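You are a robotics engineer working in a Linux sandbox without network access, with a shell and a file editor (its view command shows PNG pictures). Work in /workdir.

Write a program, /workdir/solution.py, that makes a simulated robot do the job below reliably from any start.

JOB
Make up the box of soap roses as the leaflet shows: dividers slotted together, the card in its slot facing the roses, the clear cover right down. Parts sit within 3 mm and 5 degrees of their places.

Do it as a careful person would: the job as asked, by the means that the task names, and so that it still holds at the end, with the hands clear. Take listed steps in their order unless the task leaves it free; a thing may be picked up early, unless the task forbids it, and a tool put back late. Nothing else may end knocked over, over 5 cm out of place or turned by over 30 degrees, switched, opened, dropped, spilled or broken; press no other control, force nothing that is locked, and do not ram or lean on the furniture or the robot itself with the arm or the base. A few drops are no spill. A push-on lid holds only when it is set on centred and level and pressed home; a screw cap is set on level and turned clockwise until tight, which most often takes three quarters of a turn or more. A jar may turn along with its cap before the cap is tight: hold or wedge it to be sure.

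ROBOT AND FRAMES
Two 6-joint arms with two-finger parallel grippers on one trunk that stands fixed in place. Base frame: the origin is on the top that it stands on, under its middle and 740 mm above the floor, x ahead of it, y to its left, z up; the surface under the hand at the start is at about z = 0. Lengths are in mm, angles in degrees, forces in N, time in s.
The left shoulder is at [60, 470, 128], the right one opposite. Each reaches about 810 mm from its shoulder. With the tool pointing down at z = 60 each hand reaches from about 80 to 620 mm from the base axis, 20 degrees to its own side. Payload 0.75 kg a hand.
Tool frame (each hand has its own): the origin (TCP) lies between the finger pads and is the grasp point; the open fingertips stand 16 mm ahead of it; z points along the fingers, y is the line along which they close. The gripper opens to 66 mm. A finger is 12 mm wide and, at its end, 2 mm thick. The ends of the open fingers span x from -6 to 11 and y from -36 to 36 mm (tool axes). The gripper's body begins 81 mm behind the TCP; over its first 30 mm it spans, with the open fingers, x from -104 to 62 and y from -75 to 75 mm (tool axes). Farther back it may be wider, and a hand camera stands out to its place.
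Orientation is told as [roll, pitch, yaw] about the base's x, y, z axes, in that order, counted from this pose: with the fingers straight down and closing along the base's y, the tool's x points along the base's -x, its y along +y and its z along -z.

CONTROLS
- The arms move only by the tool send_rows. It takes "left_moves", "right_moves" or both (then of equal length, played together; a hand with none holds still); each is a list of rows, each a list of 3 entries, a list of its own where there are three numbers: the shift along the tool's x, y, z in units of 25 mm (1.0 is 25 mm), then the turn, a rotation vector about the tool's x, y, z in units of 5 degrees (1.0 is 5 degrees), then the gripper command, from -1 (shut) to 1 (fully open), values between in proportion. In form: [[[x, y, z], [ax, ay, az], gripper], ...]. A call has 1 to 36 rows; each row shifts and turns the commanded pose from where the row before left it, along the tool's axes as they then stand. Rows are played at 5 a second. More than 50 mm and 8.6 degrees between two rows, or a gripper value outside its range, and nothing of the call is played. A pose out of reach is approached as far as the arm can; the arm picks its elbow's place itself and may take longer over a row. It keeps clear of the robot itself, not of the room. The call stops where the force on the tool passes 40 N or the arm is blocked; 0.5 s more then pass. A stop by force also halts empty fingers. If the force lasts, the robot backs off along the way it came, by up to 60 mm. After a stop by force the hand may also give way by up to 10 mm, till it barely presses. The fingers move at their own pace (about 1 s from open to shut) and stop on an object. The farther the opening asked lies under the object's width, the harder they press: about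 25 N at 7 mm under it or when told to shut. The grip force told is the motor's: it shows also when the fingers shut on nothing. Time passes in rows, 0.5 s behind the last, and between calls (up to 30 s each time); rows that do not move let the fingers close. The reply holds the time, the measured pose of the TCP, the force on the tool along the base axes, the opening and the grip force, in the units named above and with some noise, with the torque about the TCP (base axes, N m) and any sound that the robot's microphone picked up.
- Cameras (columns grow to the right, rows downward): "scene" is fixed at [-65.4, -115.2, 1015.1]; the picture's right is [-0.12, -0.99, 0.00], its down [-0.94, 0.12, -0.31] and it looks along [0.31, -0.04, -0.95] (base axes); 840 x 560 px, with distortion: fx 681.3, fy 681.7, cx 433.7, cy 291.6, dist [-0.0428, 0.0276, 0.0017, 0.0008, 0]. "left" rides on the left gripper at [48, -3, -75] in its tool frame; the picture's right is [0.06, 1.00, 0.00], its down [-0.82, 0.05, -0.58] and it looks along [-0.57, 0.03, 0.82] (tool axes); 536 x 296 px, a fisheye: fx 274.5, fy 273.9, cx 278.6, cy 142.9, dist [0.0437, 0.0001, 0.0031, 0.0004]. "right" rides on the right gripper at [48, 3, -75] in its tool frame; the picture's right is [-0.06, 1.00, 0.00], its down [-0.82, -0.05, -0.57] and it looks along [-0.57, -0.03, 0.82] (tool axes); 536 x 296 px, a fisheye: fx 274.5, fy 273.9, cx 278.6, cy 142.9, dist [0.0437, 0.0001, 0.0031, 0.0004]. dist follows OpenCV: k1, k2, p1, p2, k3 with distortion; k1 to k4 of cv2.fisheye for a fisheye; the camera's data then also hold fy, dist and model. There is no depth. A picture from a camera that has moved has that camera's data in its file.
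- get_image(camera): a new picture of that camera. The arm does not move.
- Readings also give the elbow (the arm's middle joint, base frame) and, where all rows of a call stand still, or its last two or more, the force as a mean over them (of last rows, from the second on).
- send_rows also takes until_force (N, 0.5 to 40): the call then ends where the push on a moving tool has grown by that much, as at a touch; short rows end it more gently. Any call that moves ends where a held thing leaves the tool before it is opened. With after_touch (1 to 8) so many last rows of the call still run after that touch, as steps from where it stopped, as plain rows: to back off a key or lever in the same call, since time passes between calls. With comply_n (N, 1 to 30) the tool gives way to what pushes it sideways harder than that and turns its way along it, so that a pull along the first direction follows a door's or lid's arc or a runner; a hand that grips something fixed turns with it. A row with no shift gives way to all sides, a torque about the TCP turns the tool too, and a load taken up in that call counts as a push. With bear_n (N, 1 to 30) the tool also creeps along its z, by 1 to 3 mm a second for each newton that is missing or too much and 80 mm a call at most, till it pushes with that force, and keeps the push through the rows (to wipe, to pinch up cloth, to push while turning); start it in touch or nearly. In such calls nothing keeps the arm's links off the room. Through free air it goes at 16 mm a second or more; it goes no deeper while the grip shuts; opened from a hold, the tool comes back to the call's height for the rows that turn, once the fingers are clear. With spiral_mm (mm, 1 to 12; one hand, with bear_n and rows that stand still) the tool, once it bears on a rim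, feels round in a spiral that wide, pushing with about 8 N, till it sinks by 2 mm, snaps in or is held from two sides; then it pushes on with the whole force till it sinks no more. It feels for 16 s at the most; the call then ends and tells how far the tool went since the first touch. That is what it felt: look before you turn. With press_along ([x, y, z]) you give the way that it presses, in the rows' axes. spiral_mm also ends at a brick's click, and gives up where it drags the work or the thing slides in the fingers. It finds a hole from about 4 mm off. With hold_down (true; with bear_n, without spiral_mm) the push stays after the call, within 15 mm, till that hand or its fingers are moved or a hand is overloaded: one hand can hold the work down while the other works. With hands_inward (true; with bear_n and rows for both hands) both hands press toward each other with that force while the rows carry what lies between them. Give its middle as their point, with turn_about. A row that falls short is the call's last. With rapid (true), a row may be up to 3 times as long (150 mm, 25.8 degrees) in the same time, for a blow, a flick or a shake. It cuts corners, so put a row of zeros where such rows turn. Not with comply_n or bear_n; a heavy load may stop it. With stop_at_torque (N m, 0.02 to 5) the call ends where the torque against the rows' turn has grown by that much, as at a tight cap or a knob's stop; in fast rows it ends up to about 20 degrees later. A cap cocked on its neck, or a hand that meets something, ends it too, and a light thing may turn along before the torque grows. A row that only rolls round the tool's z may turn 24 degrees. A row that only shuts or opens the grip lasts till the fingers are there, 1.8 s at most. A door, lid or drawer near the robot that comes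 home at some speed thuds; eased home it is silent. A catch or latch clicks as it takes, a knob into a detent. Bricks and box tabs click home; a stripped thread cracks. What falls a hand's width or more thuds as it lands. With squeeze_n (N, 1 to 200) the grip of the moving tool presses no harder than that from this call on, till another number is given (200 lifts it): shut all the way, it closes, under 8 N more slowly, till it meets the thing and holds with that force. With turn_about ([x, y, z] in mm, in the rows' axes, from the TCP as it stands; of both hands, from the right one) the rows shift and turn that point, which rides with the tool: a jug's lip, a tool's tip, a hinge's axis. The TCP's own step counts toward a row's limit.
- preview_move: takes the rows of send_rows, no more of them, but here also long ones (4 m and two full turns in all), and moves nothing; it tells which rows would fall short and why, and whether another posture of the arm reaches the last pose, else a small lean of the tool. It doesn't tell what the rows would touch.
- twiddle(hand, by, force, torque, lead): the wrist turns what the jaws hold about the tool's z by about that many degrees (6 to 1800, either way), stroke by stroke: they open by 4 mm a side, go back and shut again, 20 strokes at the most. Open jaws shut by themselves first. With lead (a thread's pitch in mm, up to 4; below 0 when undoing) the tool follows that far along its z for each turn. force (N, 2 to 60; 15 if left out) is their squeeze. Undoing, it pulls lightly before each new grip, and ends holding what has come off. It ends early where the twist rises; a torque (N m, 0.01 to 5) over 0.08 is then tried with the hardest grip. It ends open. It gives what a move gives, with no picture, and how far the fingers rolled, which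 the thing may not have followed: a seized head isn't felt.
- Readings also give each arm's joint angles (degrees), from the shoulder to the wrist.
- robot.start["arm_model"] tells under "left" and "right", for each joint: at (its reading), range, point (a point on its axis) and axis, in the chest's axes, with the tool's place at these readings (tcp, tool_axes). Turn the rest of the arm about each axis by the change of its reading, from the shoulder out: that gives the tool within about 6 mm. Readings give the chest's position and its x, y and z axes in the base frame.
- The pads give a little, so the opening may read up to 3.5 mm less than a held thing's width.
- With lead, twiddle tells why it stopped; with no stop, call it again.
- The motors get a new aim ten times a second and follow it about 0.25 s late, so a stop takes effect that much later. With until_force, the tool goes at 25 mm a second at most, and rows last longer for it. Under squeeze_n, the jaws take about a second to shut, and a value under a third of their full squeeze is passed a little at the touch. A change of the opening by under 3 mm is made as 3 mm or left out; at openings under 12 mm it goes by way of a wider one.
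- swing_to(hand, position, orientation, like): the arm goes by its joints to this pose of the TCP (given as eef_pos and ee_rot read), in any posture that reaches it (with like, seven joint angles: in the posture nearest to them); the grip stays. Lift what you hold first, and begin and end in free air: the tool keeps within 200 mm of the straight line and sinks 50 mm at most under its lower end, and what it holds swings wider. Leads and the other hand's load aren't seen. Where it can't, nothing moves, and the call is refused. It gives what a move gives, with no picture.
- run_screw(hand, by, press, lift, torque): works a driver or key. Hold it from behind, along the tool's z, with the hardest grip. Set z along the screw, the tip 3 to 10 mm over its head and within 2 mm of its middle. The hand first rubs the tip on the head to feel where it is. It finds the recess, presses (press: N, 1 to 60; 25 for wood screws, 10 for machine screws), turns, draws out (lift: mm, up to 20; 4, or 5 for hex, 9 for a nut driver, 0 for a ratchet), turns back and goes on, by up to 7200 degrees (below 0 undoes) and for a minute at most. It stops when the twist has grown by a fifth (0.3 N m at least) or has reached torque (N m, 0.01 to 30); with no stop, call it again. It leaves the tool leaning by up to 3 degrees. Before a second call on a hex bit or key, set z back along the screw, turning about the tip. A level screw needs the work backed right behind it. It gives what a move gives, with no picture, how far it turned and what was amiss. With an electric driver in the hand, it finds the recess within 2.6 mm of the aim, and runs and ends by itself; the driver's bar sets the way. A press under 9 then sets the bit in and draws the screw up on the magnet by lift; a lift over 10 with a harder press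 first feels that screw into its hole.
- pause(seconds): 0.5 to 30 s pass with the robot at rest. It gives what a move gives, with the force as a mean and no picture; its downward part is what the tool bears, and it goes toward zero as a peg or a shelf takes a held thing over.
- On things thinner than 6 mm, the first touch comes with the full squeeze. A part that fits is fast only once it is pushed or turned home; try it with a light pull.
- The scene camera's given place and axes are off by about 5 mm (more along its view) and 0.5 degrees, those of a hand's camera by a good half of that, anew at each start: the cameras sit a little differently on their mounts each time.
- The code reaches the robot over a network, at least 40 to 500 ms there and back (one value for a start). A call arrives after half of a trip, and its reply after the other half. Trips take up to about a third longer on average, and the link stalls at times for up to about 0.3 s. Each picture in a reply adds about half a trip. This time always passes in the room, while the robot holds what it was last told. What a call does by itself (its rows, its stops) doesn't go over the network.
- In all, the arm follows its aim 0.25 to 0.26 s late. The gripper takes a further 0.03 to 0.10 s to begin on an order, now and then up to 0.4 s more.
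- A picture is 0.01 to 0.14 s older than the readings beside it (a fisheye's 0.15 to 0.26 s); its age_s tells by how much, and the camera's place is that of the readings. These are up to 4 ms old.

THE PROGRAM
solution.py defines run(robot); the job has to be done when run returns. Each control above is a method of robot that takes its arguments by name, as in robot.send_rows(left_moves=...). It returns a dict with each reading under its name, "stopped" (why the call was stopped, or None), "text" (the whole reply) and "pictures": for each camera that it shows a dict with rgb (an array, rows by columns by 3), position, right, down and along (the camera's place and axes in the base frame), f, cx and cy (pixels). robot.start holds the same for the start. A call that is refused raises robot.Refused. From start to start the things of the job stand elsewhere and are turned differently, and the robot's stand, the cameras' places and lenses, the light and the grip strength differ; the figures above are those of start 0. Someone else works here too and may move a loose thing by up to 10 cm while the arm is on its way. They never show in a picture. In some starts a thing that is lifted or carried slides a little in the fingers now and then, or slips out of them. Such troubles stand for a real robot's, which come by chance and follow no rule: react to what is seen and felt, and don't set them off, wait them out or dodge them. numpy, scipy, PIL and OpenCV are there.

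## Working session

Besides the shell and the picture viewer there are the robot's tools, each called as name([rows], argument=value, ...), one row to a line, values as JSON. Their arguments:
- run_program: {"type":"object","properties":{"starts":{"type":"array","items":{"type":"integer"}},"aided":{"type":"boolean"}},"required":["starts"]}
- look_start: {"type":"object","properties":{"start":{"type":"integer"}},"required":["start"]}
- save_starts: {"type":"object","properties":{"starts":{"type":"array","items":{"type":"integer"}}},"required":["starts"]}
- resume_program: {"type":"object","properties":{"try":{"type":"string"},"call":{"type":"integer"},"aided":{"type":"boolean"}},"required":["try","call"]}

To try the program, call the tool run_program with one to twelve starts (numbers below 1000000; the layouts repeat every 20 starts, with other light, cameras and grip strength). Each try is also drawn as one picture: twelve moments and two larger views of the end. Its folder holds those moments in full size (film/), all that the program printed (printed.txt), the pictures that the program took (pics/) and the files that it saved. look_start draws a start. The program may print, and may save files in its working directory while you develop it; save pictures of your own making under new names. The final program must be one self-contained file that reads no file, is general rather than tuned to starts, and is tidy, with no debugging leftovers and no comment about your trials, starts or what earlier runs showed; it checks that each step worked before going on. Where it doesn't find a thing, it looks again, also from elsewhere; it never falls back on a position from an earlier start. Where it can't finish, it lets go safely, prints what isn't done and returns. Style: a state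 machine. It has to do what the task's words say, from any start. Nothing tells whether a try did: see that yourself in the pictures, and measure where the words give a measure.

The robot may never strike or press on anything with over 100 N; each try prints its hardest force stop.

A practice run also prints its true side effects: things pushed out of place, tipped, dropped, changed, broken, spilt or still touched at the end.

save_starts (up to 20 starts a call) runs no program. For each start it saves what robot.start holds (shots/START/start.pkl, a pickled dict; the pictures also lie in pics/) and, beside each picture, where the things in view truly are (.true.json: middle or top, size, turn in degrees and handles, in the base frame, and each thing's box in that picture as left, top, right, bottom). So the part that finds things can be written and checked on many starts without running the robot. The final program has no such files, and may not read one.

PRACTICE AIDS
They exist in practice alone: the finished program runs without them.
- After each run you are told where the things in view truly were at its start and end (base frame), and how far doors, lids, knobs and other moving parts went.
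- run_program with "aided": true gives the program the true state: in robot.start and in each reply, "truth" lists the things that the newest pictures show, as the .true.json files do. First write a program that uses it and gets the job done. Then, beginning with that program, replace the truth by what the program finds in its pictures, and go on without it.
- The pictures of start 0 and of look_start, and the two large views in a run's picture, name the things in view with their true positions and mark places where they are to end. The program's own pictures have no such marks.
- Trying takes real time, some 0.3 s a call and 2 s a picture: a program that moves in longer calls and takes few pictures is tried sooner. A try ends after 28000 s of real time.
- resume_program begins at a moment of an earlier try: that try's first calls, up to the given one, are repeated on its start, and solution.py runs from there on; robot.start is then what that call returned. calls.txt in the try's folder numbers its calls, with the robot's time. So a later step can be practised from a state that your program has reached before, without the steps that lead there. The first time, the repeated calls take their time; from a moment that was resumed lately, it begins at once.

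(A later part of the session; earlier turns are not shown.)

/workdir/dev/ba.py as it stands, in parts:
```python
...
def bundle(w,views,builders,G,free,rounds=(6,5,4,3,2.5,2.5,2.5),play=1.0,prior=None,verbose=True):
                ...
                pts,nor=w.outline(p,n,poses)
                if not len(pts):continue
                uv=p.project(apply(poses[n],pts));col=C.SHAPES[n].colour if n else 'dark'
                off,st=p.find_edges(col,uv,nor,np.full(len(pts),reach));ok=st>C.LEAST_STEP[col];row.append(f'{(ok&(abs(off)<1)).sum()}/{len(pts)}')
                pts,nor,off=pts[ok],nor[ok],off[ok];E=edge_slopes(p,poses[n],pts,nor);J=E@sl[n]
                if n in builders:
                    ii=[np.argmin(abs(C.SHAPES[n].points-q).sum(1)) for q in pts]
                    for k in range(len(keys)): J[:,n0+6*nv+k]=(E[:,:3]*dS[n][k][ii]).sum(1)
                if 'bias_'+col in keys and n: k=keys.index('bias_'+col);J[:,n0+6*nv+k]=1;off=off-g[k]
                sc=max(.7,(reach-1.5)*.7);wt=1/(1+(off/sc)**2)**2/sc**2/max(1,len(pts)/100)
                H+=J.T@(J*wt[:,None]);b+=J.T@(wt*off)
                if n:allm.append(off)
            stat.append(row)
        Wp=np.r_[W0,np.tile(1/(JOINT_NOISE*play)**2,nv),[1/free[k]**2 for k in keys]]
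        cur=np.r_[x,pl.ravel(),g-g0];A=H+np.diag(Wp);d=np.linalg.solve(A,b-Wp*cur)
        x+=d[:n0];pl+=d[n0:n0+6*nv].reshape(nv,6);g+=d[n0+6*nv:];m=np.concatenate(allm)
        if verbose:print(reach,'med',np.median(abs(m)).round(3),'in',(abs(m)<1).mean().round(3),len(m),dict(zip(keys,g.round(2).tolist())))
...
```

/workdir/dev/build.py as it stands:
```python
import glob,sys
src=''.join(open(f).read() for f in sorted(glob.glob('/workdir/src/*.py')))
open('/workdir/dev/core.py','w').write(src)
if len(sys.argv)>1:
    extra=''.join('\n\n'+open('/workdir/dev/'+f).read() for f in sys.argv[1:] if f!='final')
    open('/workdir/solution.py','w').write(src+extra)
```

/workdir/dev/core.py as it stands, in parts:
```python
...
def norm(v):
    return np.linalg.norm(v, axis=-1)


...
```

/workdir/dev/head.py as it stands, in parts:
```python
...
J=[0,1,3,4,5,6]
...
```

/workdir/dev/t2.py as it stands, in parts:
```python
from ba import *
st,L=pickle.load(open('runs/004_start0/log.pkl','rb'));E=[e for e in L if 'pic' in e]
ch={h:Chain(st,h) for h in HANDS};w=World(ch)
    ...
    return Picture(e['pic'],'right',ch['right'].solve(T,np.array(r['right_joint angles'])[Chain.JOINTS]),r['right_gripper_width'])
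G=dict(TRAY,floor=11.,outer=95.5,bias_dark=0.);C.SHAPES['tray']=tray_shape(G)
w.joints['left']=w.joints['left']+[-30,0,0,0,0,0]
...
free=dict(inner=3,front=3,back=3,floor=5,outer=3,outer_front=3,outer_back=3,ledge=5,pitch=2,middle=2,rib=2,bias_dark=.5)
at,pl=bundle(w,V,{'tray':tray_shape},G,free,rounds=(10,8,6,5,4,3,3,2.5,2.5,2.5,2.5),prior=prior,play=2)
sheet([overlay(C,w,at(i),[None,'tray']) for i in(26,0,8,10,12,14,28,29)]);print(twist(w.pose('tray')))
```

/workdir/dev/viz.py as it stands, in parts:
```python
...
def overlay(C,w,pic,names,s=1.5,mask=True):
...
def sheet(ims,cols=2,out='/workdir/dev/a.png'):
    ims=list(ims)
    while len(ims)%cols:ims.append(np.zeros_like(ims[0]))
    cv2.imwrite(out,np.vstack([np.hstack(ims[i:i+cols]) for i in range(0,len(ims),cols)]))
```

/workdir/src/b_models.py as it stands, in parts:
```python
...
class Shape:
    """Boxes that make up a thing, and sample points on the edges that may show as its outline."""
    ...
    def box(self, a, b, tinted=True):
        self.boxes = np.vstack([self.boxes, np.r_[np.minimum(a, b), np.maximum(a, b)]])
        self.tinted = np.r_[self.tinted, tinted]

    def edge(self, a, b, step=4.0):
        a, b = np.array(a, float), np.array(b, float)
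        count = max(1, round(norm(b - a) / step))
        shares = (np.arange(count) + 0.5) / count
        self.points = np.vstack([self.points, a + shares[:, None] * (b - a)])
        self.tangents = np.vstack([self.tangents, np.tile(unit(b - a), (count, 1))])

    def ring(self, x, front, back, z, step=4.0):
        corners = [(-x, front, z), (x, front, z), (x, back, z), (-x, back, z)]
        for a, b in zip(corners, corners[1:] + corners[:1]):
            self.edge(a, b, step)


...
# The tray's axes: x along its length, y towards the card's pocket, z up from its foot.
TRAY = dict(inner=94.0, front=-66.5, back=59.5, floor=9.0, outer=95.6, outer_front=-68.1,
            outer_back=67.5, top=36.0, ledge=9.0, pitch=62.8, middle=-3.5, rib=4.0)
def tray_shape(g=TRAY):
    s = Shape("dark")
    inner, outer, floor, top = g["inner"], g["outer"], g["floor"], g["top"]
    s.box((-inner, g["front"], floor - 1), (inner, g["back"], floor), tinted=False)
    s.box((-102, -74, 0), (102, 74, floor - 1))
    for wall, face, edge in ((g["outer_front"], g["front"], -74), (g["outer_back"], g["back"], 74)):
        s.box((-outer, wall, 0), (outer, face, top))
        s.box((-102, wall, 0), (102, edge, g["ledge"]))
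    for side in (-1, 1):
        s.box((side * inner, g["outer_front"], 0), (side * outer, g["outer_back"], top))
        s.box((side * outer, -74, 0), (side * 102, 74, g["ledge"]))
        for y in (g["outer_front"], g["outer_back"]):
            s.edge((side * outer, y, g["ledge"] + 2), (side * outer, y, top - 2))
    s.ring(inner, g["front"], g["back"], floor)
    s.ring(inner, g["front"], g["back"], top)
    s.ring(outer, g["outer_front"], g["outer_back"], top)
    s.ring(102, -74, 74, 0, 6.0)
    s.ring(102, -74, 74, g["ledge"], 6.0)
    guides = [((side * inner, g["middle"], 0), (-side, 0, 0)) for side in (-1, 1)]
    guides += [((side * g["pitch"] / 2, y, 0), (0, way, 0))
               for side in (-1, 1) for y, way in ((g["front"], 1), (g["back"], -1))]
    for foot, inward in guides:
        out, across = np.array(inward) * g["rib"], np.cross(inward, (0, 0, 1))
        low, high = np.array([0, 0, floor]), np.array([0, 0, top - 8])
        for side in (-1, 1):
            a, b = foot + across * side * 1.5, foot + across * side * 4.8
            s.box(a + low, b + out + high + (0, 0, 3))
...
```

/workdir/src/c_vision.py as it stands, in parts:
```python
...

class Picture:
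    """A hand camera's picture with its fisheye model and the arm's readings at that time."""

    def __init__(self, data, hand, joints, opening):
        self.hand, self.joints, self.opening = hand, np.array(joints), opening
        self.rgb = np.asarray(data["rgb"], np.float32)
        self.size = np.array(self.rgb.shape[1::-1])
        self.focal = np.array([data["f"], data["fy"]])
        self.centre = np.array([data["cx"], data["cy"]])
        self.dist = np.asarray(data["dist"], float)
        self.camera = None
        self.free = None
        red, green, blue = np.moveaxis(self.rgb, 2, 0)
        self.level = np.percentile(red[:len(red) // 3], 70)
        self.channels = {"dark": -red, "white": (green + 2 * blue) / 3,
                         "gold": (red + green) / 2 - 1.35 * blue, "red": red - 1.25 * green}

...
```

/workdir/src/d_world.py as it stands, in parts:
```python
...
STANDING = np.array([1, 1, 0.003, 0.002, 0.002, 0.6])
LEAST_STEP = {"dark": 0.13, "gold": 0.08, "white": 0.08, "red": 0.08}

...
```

View /workdir/dev/a.png

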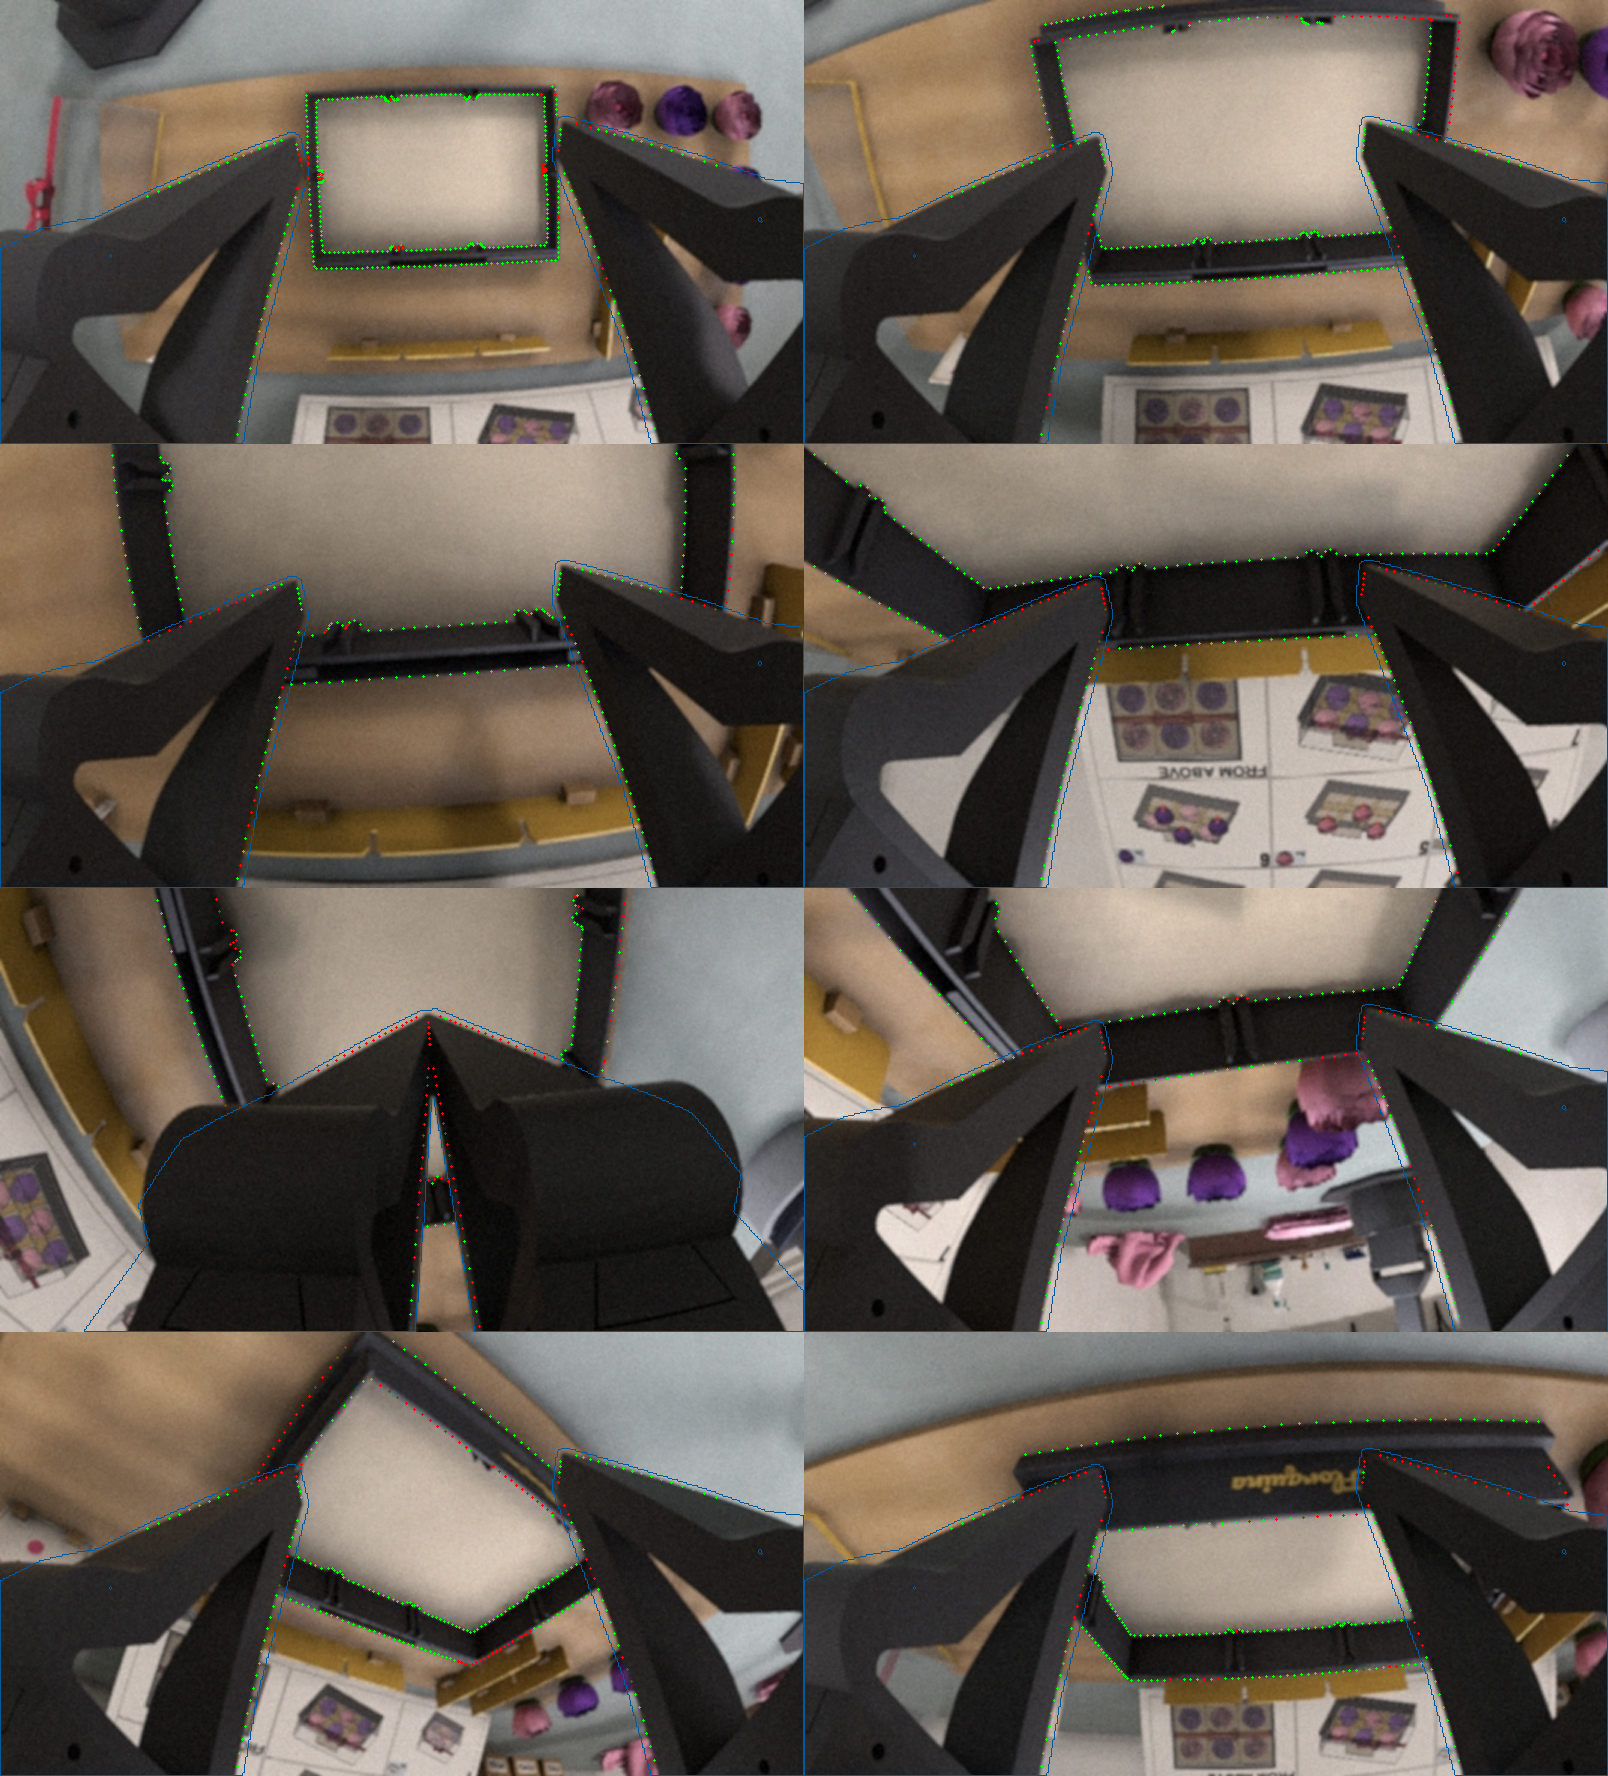

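```bash
cd /workdir; python - <<'EOF'
import re
s=open('src/b_models.py').read()
s=s.replace('''    s.box((-102, -74, 0), (102, 74, floor - 1))
''','''    s.box((-102, -74, 0), (102, 74, g["ledge"]))
''').replace('''        s.box((-102, wall, 0), (102, edge, g["ledge"]))
''','').replace('''        s.box((side * outer, -74, 0), (side * 102, 74, g["ledge"]))
''','').replace('''    for wall, face, edge in ((g["outer_front"], g["front"], -74), (g["outer_back"], g["back"], 74)):''','''    for wall, face in ((g["outer_front"], g["front"]), (g["outer_back"], g["back"])):''')
s=s.replace('s.box((-inner, g["front"], floor - 1), (inner, g["back"], floor), tinted=False)','s.box((-inner, g["front"], 1), (inner, g["back"], floor), tinted=False)')
open('src/b_models.py','w').write(s)
s=open('dev/ba.py').read()
s=s.replace('''                if 'bias_'+col in keys and n''','''                uv=uv[ok];rel=(uv-p.centre)
                for key,val in (('df',(rel*nor).sum(1)/274),('dcx',nor[:,0]),('dcy',nor[:,1]),('dk',(rel*nor).sum(1)*(norm(rel)/274)**2/274),('dfy',rel[:,1]*nor[:,1]/274)):
                    if key in keys and n:k=keys.index(key);J[:,n0+6*nv+k]=val;off=off-g[k]*val
                if 'bias_'+col in keys and n''')
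open('dev/ba.py','w').write(s)
s=open('dev/t2.py').read()
s=s.replace("G=dict(TRAY,floor=11.,outer=95.5,bias_dark=0.)","G=dict(TRAY,floor=10.5,outer=95.2,ledge=8,front=-66.2,back=59.7,outer_front=-67.6,bias_dark=0.,df=0,dcx=0,dcy=0,dk=0,dfy=0)")
s=s.replace("at,pl=","if len(sys.argv)>1:free.update(df=5,dcx=5,dcy=5,dk=5,dfy=5)\nat,pl=").replace("play=2","play=4").replace("rounds=(10,8,6,5,4,3,3,2.5,2.5,2.5,2.5)","rounds=(10,10,10,8,8,8,6,6,6,5,5,5,5,4,4,3,3,2.5,2.5,2.5,2.5)")
open('dev/t2.py','w').write(s)
EOF
export OMP_NUM_THREADS=1 OPENBLAS_NUM_THREADS=1; python dev/build.py; python dev/t2.py x | tail -7; python dev/t2.py | tail -7
```

```text
2.5 med 0.211 in 0.936 5250 {'inner': 94.17, 'front': -66.07, 'back': 60.24, 'floor': 10.33, 'outer': 95.51, 'outer_front': -67.57, 'outer_back': 68.14, 'ledge': 9.54, 'pitch': 63.09, 'middle': -2.92, 'rib': 3.98, 'bias_dark': -0.27, 'df': -0.72, 'dcx': -0.58, 'dcy': 0.64, 'dk': 0.64, 'dfy': -0.15}
sigma {'inner': 0.2, 'front': 0.11, 'back': 0.25, 'floor': 0.1, 'outer': 0.18, 'outer_front': 0.13, 'outer_back': 0.25, 'ledge': 0.49, 'pitch': 0.15, 'middle': 0.16, 'rib': 0.05, 'bias_dark': 0.05, 'df': 0.53, 'dcx': 0.41, 'dcy': 0.43, 'dk': 0.42, 'dfy': 0.19}
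[['73/89', '191/249'], ['162/223'], ['154/207'], ['130/193'], ['130/191'], ['72/103'], ['67/105'], ['71/89', '103/140'], ['59/89', '90/125'], ['56/89', '85/115'], ['41/89', '86/138'], ['65/89', '127/183'], ['57/102'], ['67/89', '61/133'], ['52/89', '78/114'], ['74/89', '124/203'], ['64/89', '145/192'], ['69/89', '106/151'], ['62/89', '71/118'], ['70/89', '129/187'], ['72/89', '130/202'], ['66/89', '126/171'], ['70/89', '166/211'], ['67/89', '206/227'], ['56/89', '101/112'], ['79/89', '267/385'], ['78/89', '261/397'], ['81/89', '329/503'], ['67/89', '119/214'], ['44/89', '140/195']]
play rms [0.06 0.06 0.05 0.08 0.06 0.07]
left [0. 0. 0. 0. 0. 0. 0. 0. 0. 0. 0. 0. 0. 0. 0. 0. 0. 0.]
right [-2.77  0.35 -0.88  4.3   3.41 -0.85  0.   -0.21 -0.    0.2  -0.03 -0.   -2.9   1.95 -0.05  0.07  0.04  0.3 ]
[ 295.8 -169.     9.     0.    -0.   -92.4]
2.5 med 0.207 in 0.93 5371 {'inner': 94.0, 'front': -66.11, 'back': 60.0, 'floor': 10.39, 'outer': 95.33, 'outer_front': -67.36, 'outer_back': 67.86, 'ledge': 9.09, 'pitch': 62.96, 'middle': -3.07, 'rib': 3.96, 'bias_dark': -0.25}
sigma {'inner': 0.16, 'front': 0.1, 'back': 0.2, 'floor': 0.09, 'outer': 0.16, 'outer_front': 0.12, 'outer_back': 0.21, 'ledge': 0.53, 'pitch': 0.13, 'middle': 0.13, 'rib': 0.05, 'bias_dark': 0.04}
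[['73/89', '209/249'], ['189/228'], ['169/210'], ['165/195'], ['167/194'], ['78/103'], ['72/104'], ['71/89', '121/142'], ['59/89', '111/125'], ['56/89', '98/118'], ['41/89', '128/139'], ['65/89', '153/183'], ['77/101'], ['66/89', '70/132'], ['52/89', '95/113'], ['74/89', '142/204'], ['64/89', '166/187'], ['69/89', '133/151'], ['62/89', '91/121'], ['70/89', '177/189'], ['72/89', '169/202'], ['66/89', '158/174'], ['70/89', '197/211'], ['67/89', '219/226'], ['56/89', '108/113'], ['79/89', '342/386'], ['78/89', '368/430'], ['81/89', '430/503'], ['67/89', '151/212'], ['44/89', '172/196']]
play rms [0.06 0.07 0.04 0.09 0.1  0.08]
left [0. 0. 0. 0. 0. 0. 0. 0. 0. 0. 0. 0. 0. 0. 0. 0. 0. 0.]
right [-2.72  0.43 -0.77  4.32  3.39 -0.87  0.   -0.29 -0.07  0.09 -0.18 -0.   -2.91  1.98 -0.06  0.09  0.05  0.3 ]
[ 295.79 -169.02    9.      0.     -0.    -92.36]
```

```bash
cd /workdir; cat >> dev/t2.py <<'EOF'
def crop(i,x,y,s=6):
    im=overlay(C,w,at(i),['tray'],s,False);return im[y*s:(y+100)*s,x*s:(x+100)*s]
sheet([crop(0,360,0),crop(0,130,0),crop(13,100,0),crop(13,360,0),crop(28,180,0),crop(29,420,40)],3)
EOF
export OMP_NUM_THREADS=1 OPENBLAS_NUM_THREADS=1; python dev/t2.py | tail -1
```

```text
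[ 295.79 -169.02    9.      0.     -0.    -92.36]
```

View /workdir/dev/a.png

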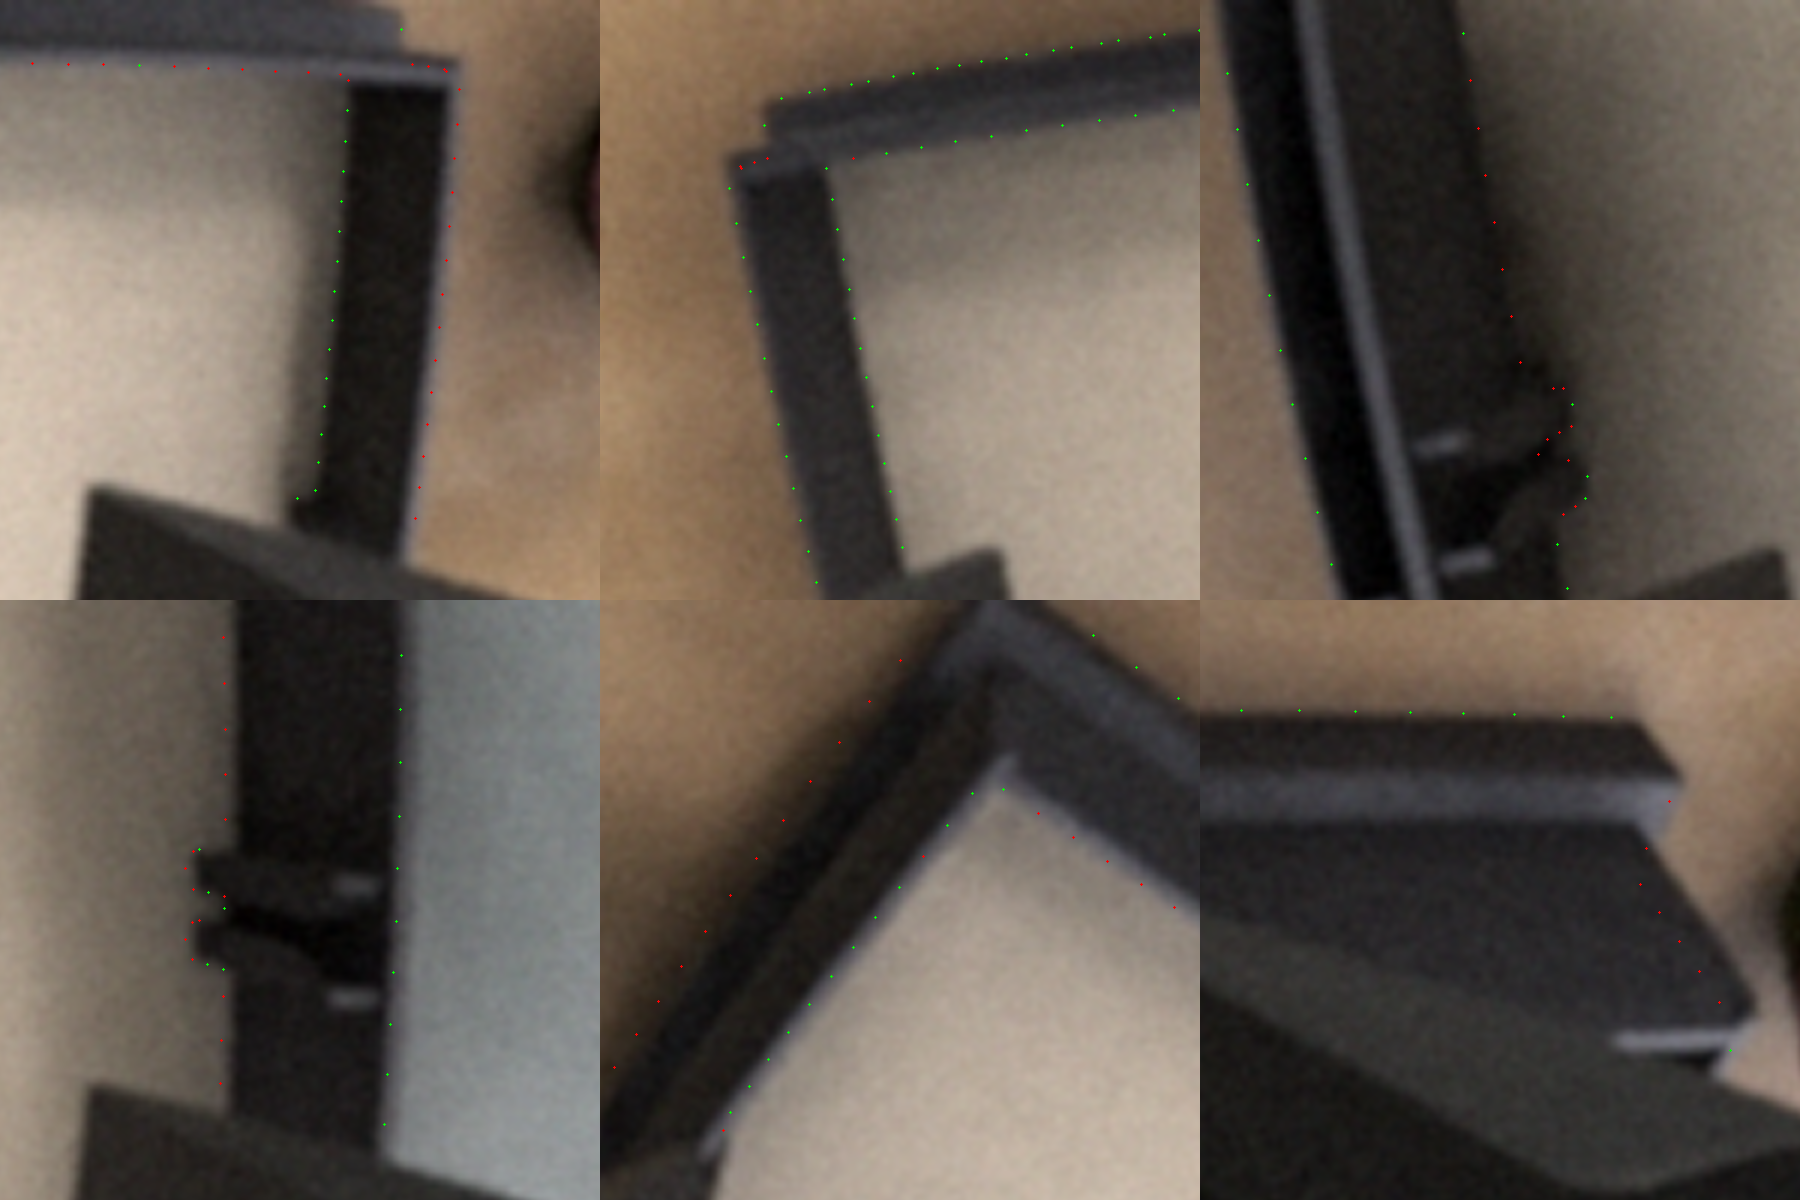

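```bash
cd /workdir; python - <<'EOF'
s=open('src/b_models.py').read()
s=s.replace('s = Shape("dark")','s = Shape("black")')
open('src/b_models.py','w').write(s)
s=open('src/c_vision.py').read()
s=s.replace('{"dark": -red, ','{"dark": -red, "black": KB * blue - red, ').replace("class Picture:","KB=0.7\nclass Picture:")
open('src/c_vision.py','w').write(s)
s=open('src/d_world.py').read()
s=s.replace('{"dark": 0.13,','{"dark": 0.13, "black": 0.07,')
open('src/d_world.py','w').write(s)
s=open('dev/t2.py').read()
s=s.replace('bias_dark','bias_black').replace("if len(sys.argv)>1:free.update(df=5,dcx=5,dcy=5,dk=5,dfy=5)\n","").replace("from ba import *","from ba import *\nC.KB=float(sys.argv[1])").replace("outer=95.2","outer=96").replace("outer_front=-67.6","outer_front=-68.2,outer_back=68.5")
open('dev/t2.py','w').write(s)
EOF
export OMP_NUM_THREADS=1 OPENBLAS_NUM_THREADS=1; python dev/build.py; (python dev/t2.py 0.5 | tail -7 > /tmp/a) & python dev/t2.py 0.85 | tail -7; wait; cat /tmp/a; python dev/t2.py 0.7 | tail -7
```

```text
2.5 med 0.173 in 0.982 3844 {'inner': 94.09, 'front': -66.11, 'back': 60.08, 'floor': 10.58, 'outer': 95.83, 'outer_front': -68.09, 'outer_back': 68.17, 'ledge': 9.76, 'pitch': 63.08, 'middle': -2.99, 'rib': 3.92, 'bias_black': -0.22}
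sigma {'inner': 0.15, 'front': 0.12, 'back': 0.17, 'floor': 0.1, 'outer': 0.13, 'outer_front': 0.11, 'outer_back': 0.16, 'ledge': 0.41, 'pitch': 0.18, 'middle': 0.14, 'rib': 0.05, 'bias_black': 0.06}
[['73/89', '179/251'], ['163/228'], ['156/210'], ['142/195'], ['137/194'], ['63/103'], ['58/105'], ['71/89', '80/144'], ['59/89', '68/126'], ['56/89', '81/115'], ['41/89', '90/138'], ['65/89', '120/183'], ['67/101'], ['66/89', '48/132'], ['52/89', '55/114'], ['74/89', '98/203'], ['64/89', '104/195'], ['69/89', '72/152'], ['62/89', '59/121'], ['70/89', '104/192'], ['72/89', '117/200'], ['66/89', '118/175'], ['70/89', '155/210'], ['67/89', '159/225'], ['56/89', '65/114'], ['79/89', '272/432'], ['78/89', '298/441'], ['81/89', '291/446'], ['67/89', '176/215'], ['44/89', '179/196']]
play rms [0.07 0.06 0.05 0.08 0.09 0.06]
left [0. 0. 0. 0. 0. 0. 0. 0. 0. 0. 0. 0. 0. 0. 0. 0. 0. 0.]
right [-2.77  0.06 -0.78  4.34  3.33 -0.89  0.   -0.07  0.05 -0.   -0.09 -0.   -2.96  1.94 -0.05  0.06  0.08  0.3 ]
[ 295.82 -168.97    9.      0.     -0.    -92.41]
2.5 med 0.191 in 0.96 5457 {'inner': 94.03, 'front': -66.09, 'back': 60.07, 'floor': 10.52, 'outer': 95.6, 'outer_front': -67.77, 'outer_back': 68.09, 'ledge': 9.46, 'pitch': 63.0, 'middle': -2.98, 'rib': 3.95, 'bias_black': -0.24}
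sigma {'inner': 0.15, 'front': 0.1, 'back': 0.2, 'floor': 0.09, 'outer': 0.15, 'outer_front': 0.11, 'outer_back': 0.21, 'ledge': 0.51, 'pitch': 0.13, 'middle': 0.13, 'rib': 0.05, 'bias_black': 0.04}
[['73/89', '224/249'], ['205/227'], ['186/209'], ['175/194'], ['171/193'], ['87/102'], ['84/106'], ['71/89', '128/144'], ['59/89', '115/125'], ['56/89', '102/116'], ['41/89', '129/139'], ['65/89', '169/183'], ['84/102'], ['66/89', '82/134'], ['52/89', '104/114'], ['74/89', '161/204'], ['64/89', '168/195'], ['69/89', '134/152'], ['62/89', '93/120'], ['70/89', '176/189'], ['72/89', '179/200'], ['66/89', '161/174'], ['70/89', '202/210'], ['67/89', '223/224'], ['56/89', '110/114'], ['79/89', '397/434'], ['78/89', '392/443'], ['81/89', '399/447'], ['67/89', '166/214'], ['44/89', '187/196']]
play rms [0.07 0.06 0.05 0.08 0.09 0.08]
left [0. 0. 0. 0. 0. 0. 0. 0. 0. 0. 0. 0. 0. 0. 0. 0. 0. 0.]
right [-2.79  0.09 -0.83  4.39  3.35 -0.89  0.   -0.07  0.04  0.05 -0.13 -0.   -2.94  1.95 -0.05  0.07  0.06  0.3 ]
[ 295.81 -168.98    9.      0.     -0.    -92.47]
2.5 med 0.178 in 0.979 4919 {'inner': 93.98, 'front': -66.06, 'back': 60.05, 'floor': 10.57, 'outer': 95.73, 'outer_front': -67.87, 'outer_back': 68.14, 'ledge': 9.7, 'pitch': 62.98, 'middle': -3.01, 'rib': 3.94, 'bias_black': -0.27}
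sigma {'inner': 0.15, 'front': 0.1, 'back': 0.19, 'floor': 0.09, 'outer': 0.14, 'outer_front': 0.11, 'outer_back': 0.19, 'ledge': 0.45, 'pitch': 0.13, 'middle': 0.13, 'rib': 0.05, 'bias_black': 0.05}
[['73/89', '216/248'], ['194/227'], ['179/209'], ['170/194'], ['165/193'], ['74/102'], ['70/106'], ['71/89', '111/145'], ['59/89', '105/125'], ['56/89', '94/116'], ['41/89', '119/139'], ['65/89', '152/183'], ['76/101'], ['66/89', '65/133'], ['52/89', '95/114'], ['74/89', '138/203'], ['64/89', '150/194'], ['69/89', '111/152'], ['62/89', '78/120'], ['70/89', '162/189'], ['72/89', '164/200'], ['66/89', '142/174'], ['70/89', '197/210'], ['67/89', '212/225'], ['56/89', '92/114'], ['79/89', '350/434'], ['78/89', '366/443'], ['81/89', '361/447'], ['67/89', '182/214'], ['44/89', '185/196']]
play rms [0.07 0.06 0.05 0.08 0.09 0.07]
left [0. 0. 0. 0. 0. 0. 0. 0. 0. 0. 0. 0. 0. 0. 0. 0. 0. 0.]
right [-2.78  0.03 -0.8   4.37  3.3  -0.85  0.   -0.05  0.08  0.03 -0.16 -0.   -2.95  1.94 -0.05  0.06  0.07  0.3 ]
[ 295.79 -169.      9.      0.     -0.    -92.49]
```

View /workdir/dev/a.png

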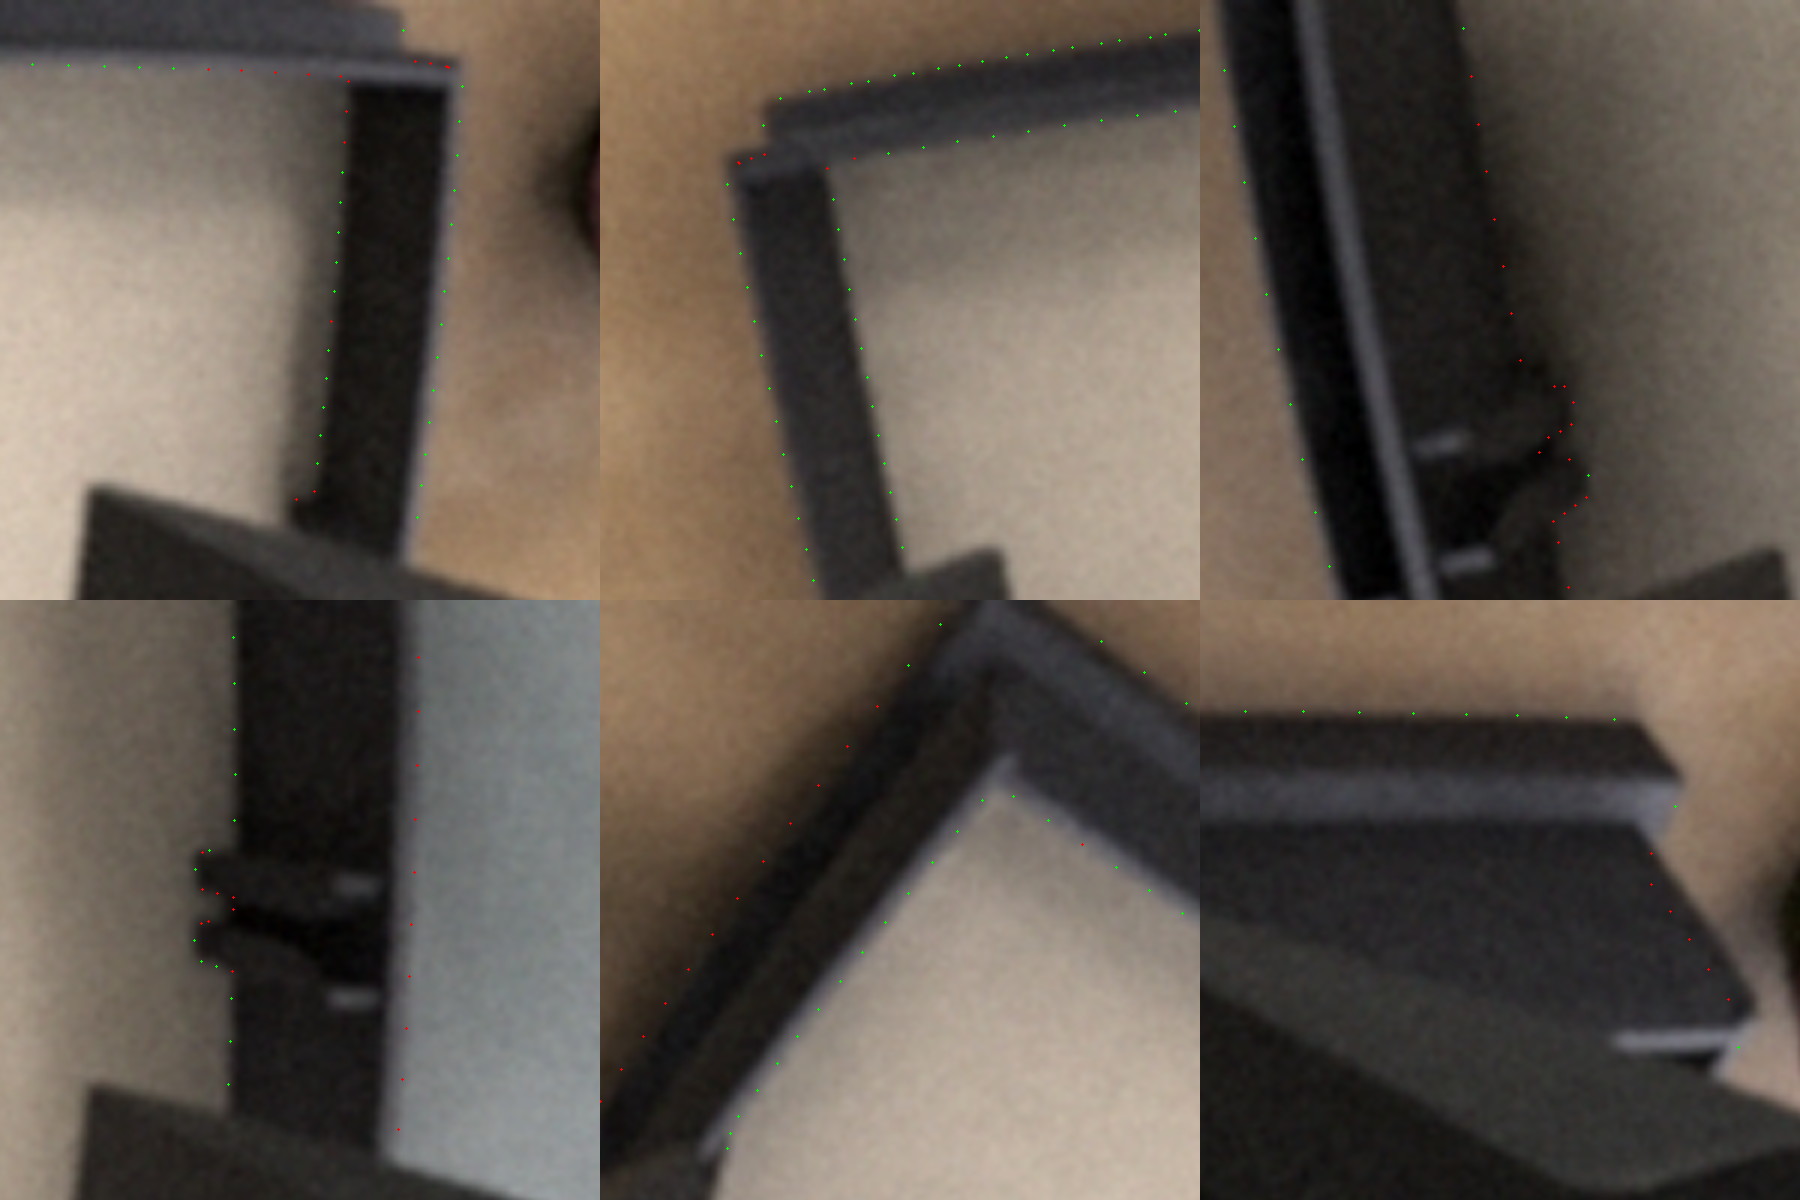

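```bash
cd /workdir; python - <<'EOF'
s=open('src/b_models.py').read()
a=s.index('TRAY = dict(');b=s.index('    guides = [((side * inner')
s=s[:a]+'''TRAY = dict(inner=94.0, front=-66.0, back=60.0, floor=10.5, rim_x=96.0, rim_y=68.0, top=36.0,
            belly=1.4, shoulder=32.0, ledge=10.0, pitch=63.0, middle=-3.0, rib=4.0)


def tray_shape(g=TRAY):
    s = Shape("black")
    inner, floor, top = g["inner"], g["floor"], g["top"]
    s.box((-inner, g["front"], 1), (inner, g["back"], floor), tinted=False)
    s.box((-102, -74, 0), (102, 74, g["ledge"]))
    for belly, height in ((0, top), (g["belly"], g["shoulder"])):
        x, y = g["rim_x"] + belly, g["rim_y"] + belly
        s.ring(x, -y, y, height)
        for side, face in ((-1, g["front"]), (1, g["back"])):
            s.box((-x, face, 0), (x, side * y, height))
            s.box((side * inner, -y, 0), (side * x, y, height))
    for corner in itertools.product((-x, x), (-y, y)):
        s.edge((*corner, g["ledge"] + 2), (*corner, g["shoulder"] - 1))
    for height in (floor, top):
        s.ring(inner, g["front"], g["back"], height)
    for height in (0, g["ledge"]):
        s.ring(102, -74, 74, height, 6.0)
'''+s[b:]
open('src/b_models.py','w').write(s)
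s=open('src/c_vision.py').read()
s=s.replace("KB=0.7\n","").replace("KB * blue","0.6 * blue")
open('src/c_vision.py','w').write(s)
s=open('src/d_world.py').read()
s=s.replace('"black": 0.07','"black": 0.06')
open('src/d_world.py','w').write(s)
s=open('dev/t2.py').read()
import re
s=re.sub(r"G=dict\(TRAY.*?\);","G=dict(TRAY,bias_black=-.25);",s).replace("C.KB=float(sys.argv[1])","")
s=re.sub(r"free=dict\(.*\)","free=dict(inner=1,front=1,back=1,floor=1,rim_x=1,rim_y=1,belly=1,shoulder=3,ledge=2,bias_black=.5)",s).replace("rounds=(10,10,10,8,8,8,6,6,6,5,5,5,5,4,4,3,3,2.5,2.5,2.5,2.5)","rounds=(10,8,6,5,5,4,4,3,3,2.5,2.5,2.5,2.5)").replace("play=4","play=1.5")
open('dev/t2.py','w').write(s)
EOF
export OMP_NUM_THREADS=1 OPENBLAS_NUM_THREADS=1; python dev/build.py; python dev/t2.py | tail -7
```

```text
2.5 med 0.197 in 0.968 5796 {'inner': 93.96, 'front': -66.16, 'back': 59.95, 'floor': 10.47, 'rim_x': 95.56, 'rim_y': 67.91, 'belly': 1.24, 'shoulder': 31.59, 'ledge': 9.54, 'bias_black': -0.26}
sigma {'inner': 0.09, 'front': 0.07, 'back': 0.07, 'floor': 0.08, 'rim_x': 0.09, 'rim_y': 0.07, 'belly': 0.12, 'shoulder': 0.63, 'ledge': 0.38, 'bias_black': 0.04}
[['73/89', '235/249'], ['210/227'], ['193/209'], ['186/194'], ['179/193'], ['88/103'], ['85/107'], ['71/89', '128/145'], ['59/89', '120/126'], ['56/89', '102/115'], ['41/89', '130/139'], ['65/89', '168/183'], ['85/103'], ['66/89', '84/134'], ['52/89', '103/114'], ['74/89', '163/203'], ['64/89', '138/182'], ['69/89', '127/152'], ['62/89', '94/120'], ['70/89', '168/186'], ['72/89', '180/202'], ['66/89', '161/174'], ['70/89', '222/229'], ['67/89', '224/225'], ['57/89', '109/114'], ['79/89', '481/522'], ['78/89', '520/575'], ['81/89', '510/565'], ['67/89', '170/214'], ['44/89', '189/195']]
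play rms [0.04 0.04 0.03 0.06 0.06 0.03]
left [0. 0. 0. 0. 0. 0. 0. 0. 0. 0. 0. 0. 0. 0. 0. 0. 0. 0.]
right [-2.65  0.25 -0.68  4.2   3.22 -0.7   0.   -0.24  0.02 -0.   -0.3  -0.   -3.04  2.02 -0.07  0.11  0.13  0.3 ]
[ 295.79 -169.01    9.      0.     -0.    -92.44]
```

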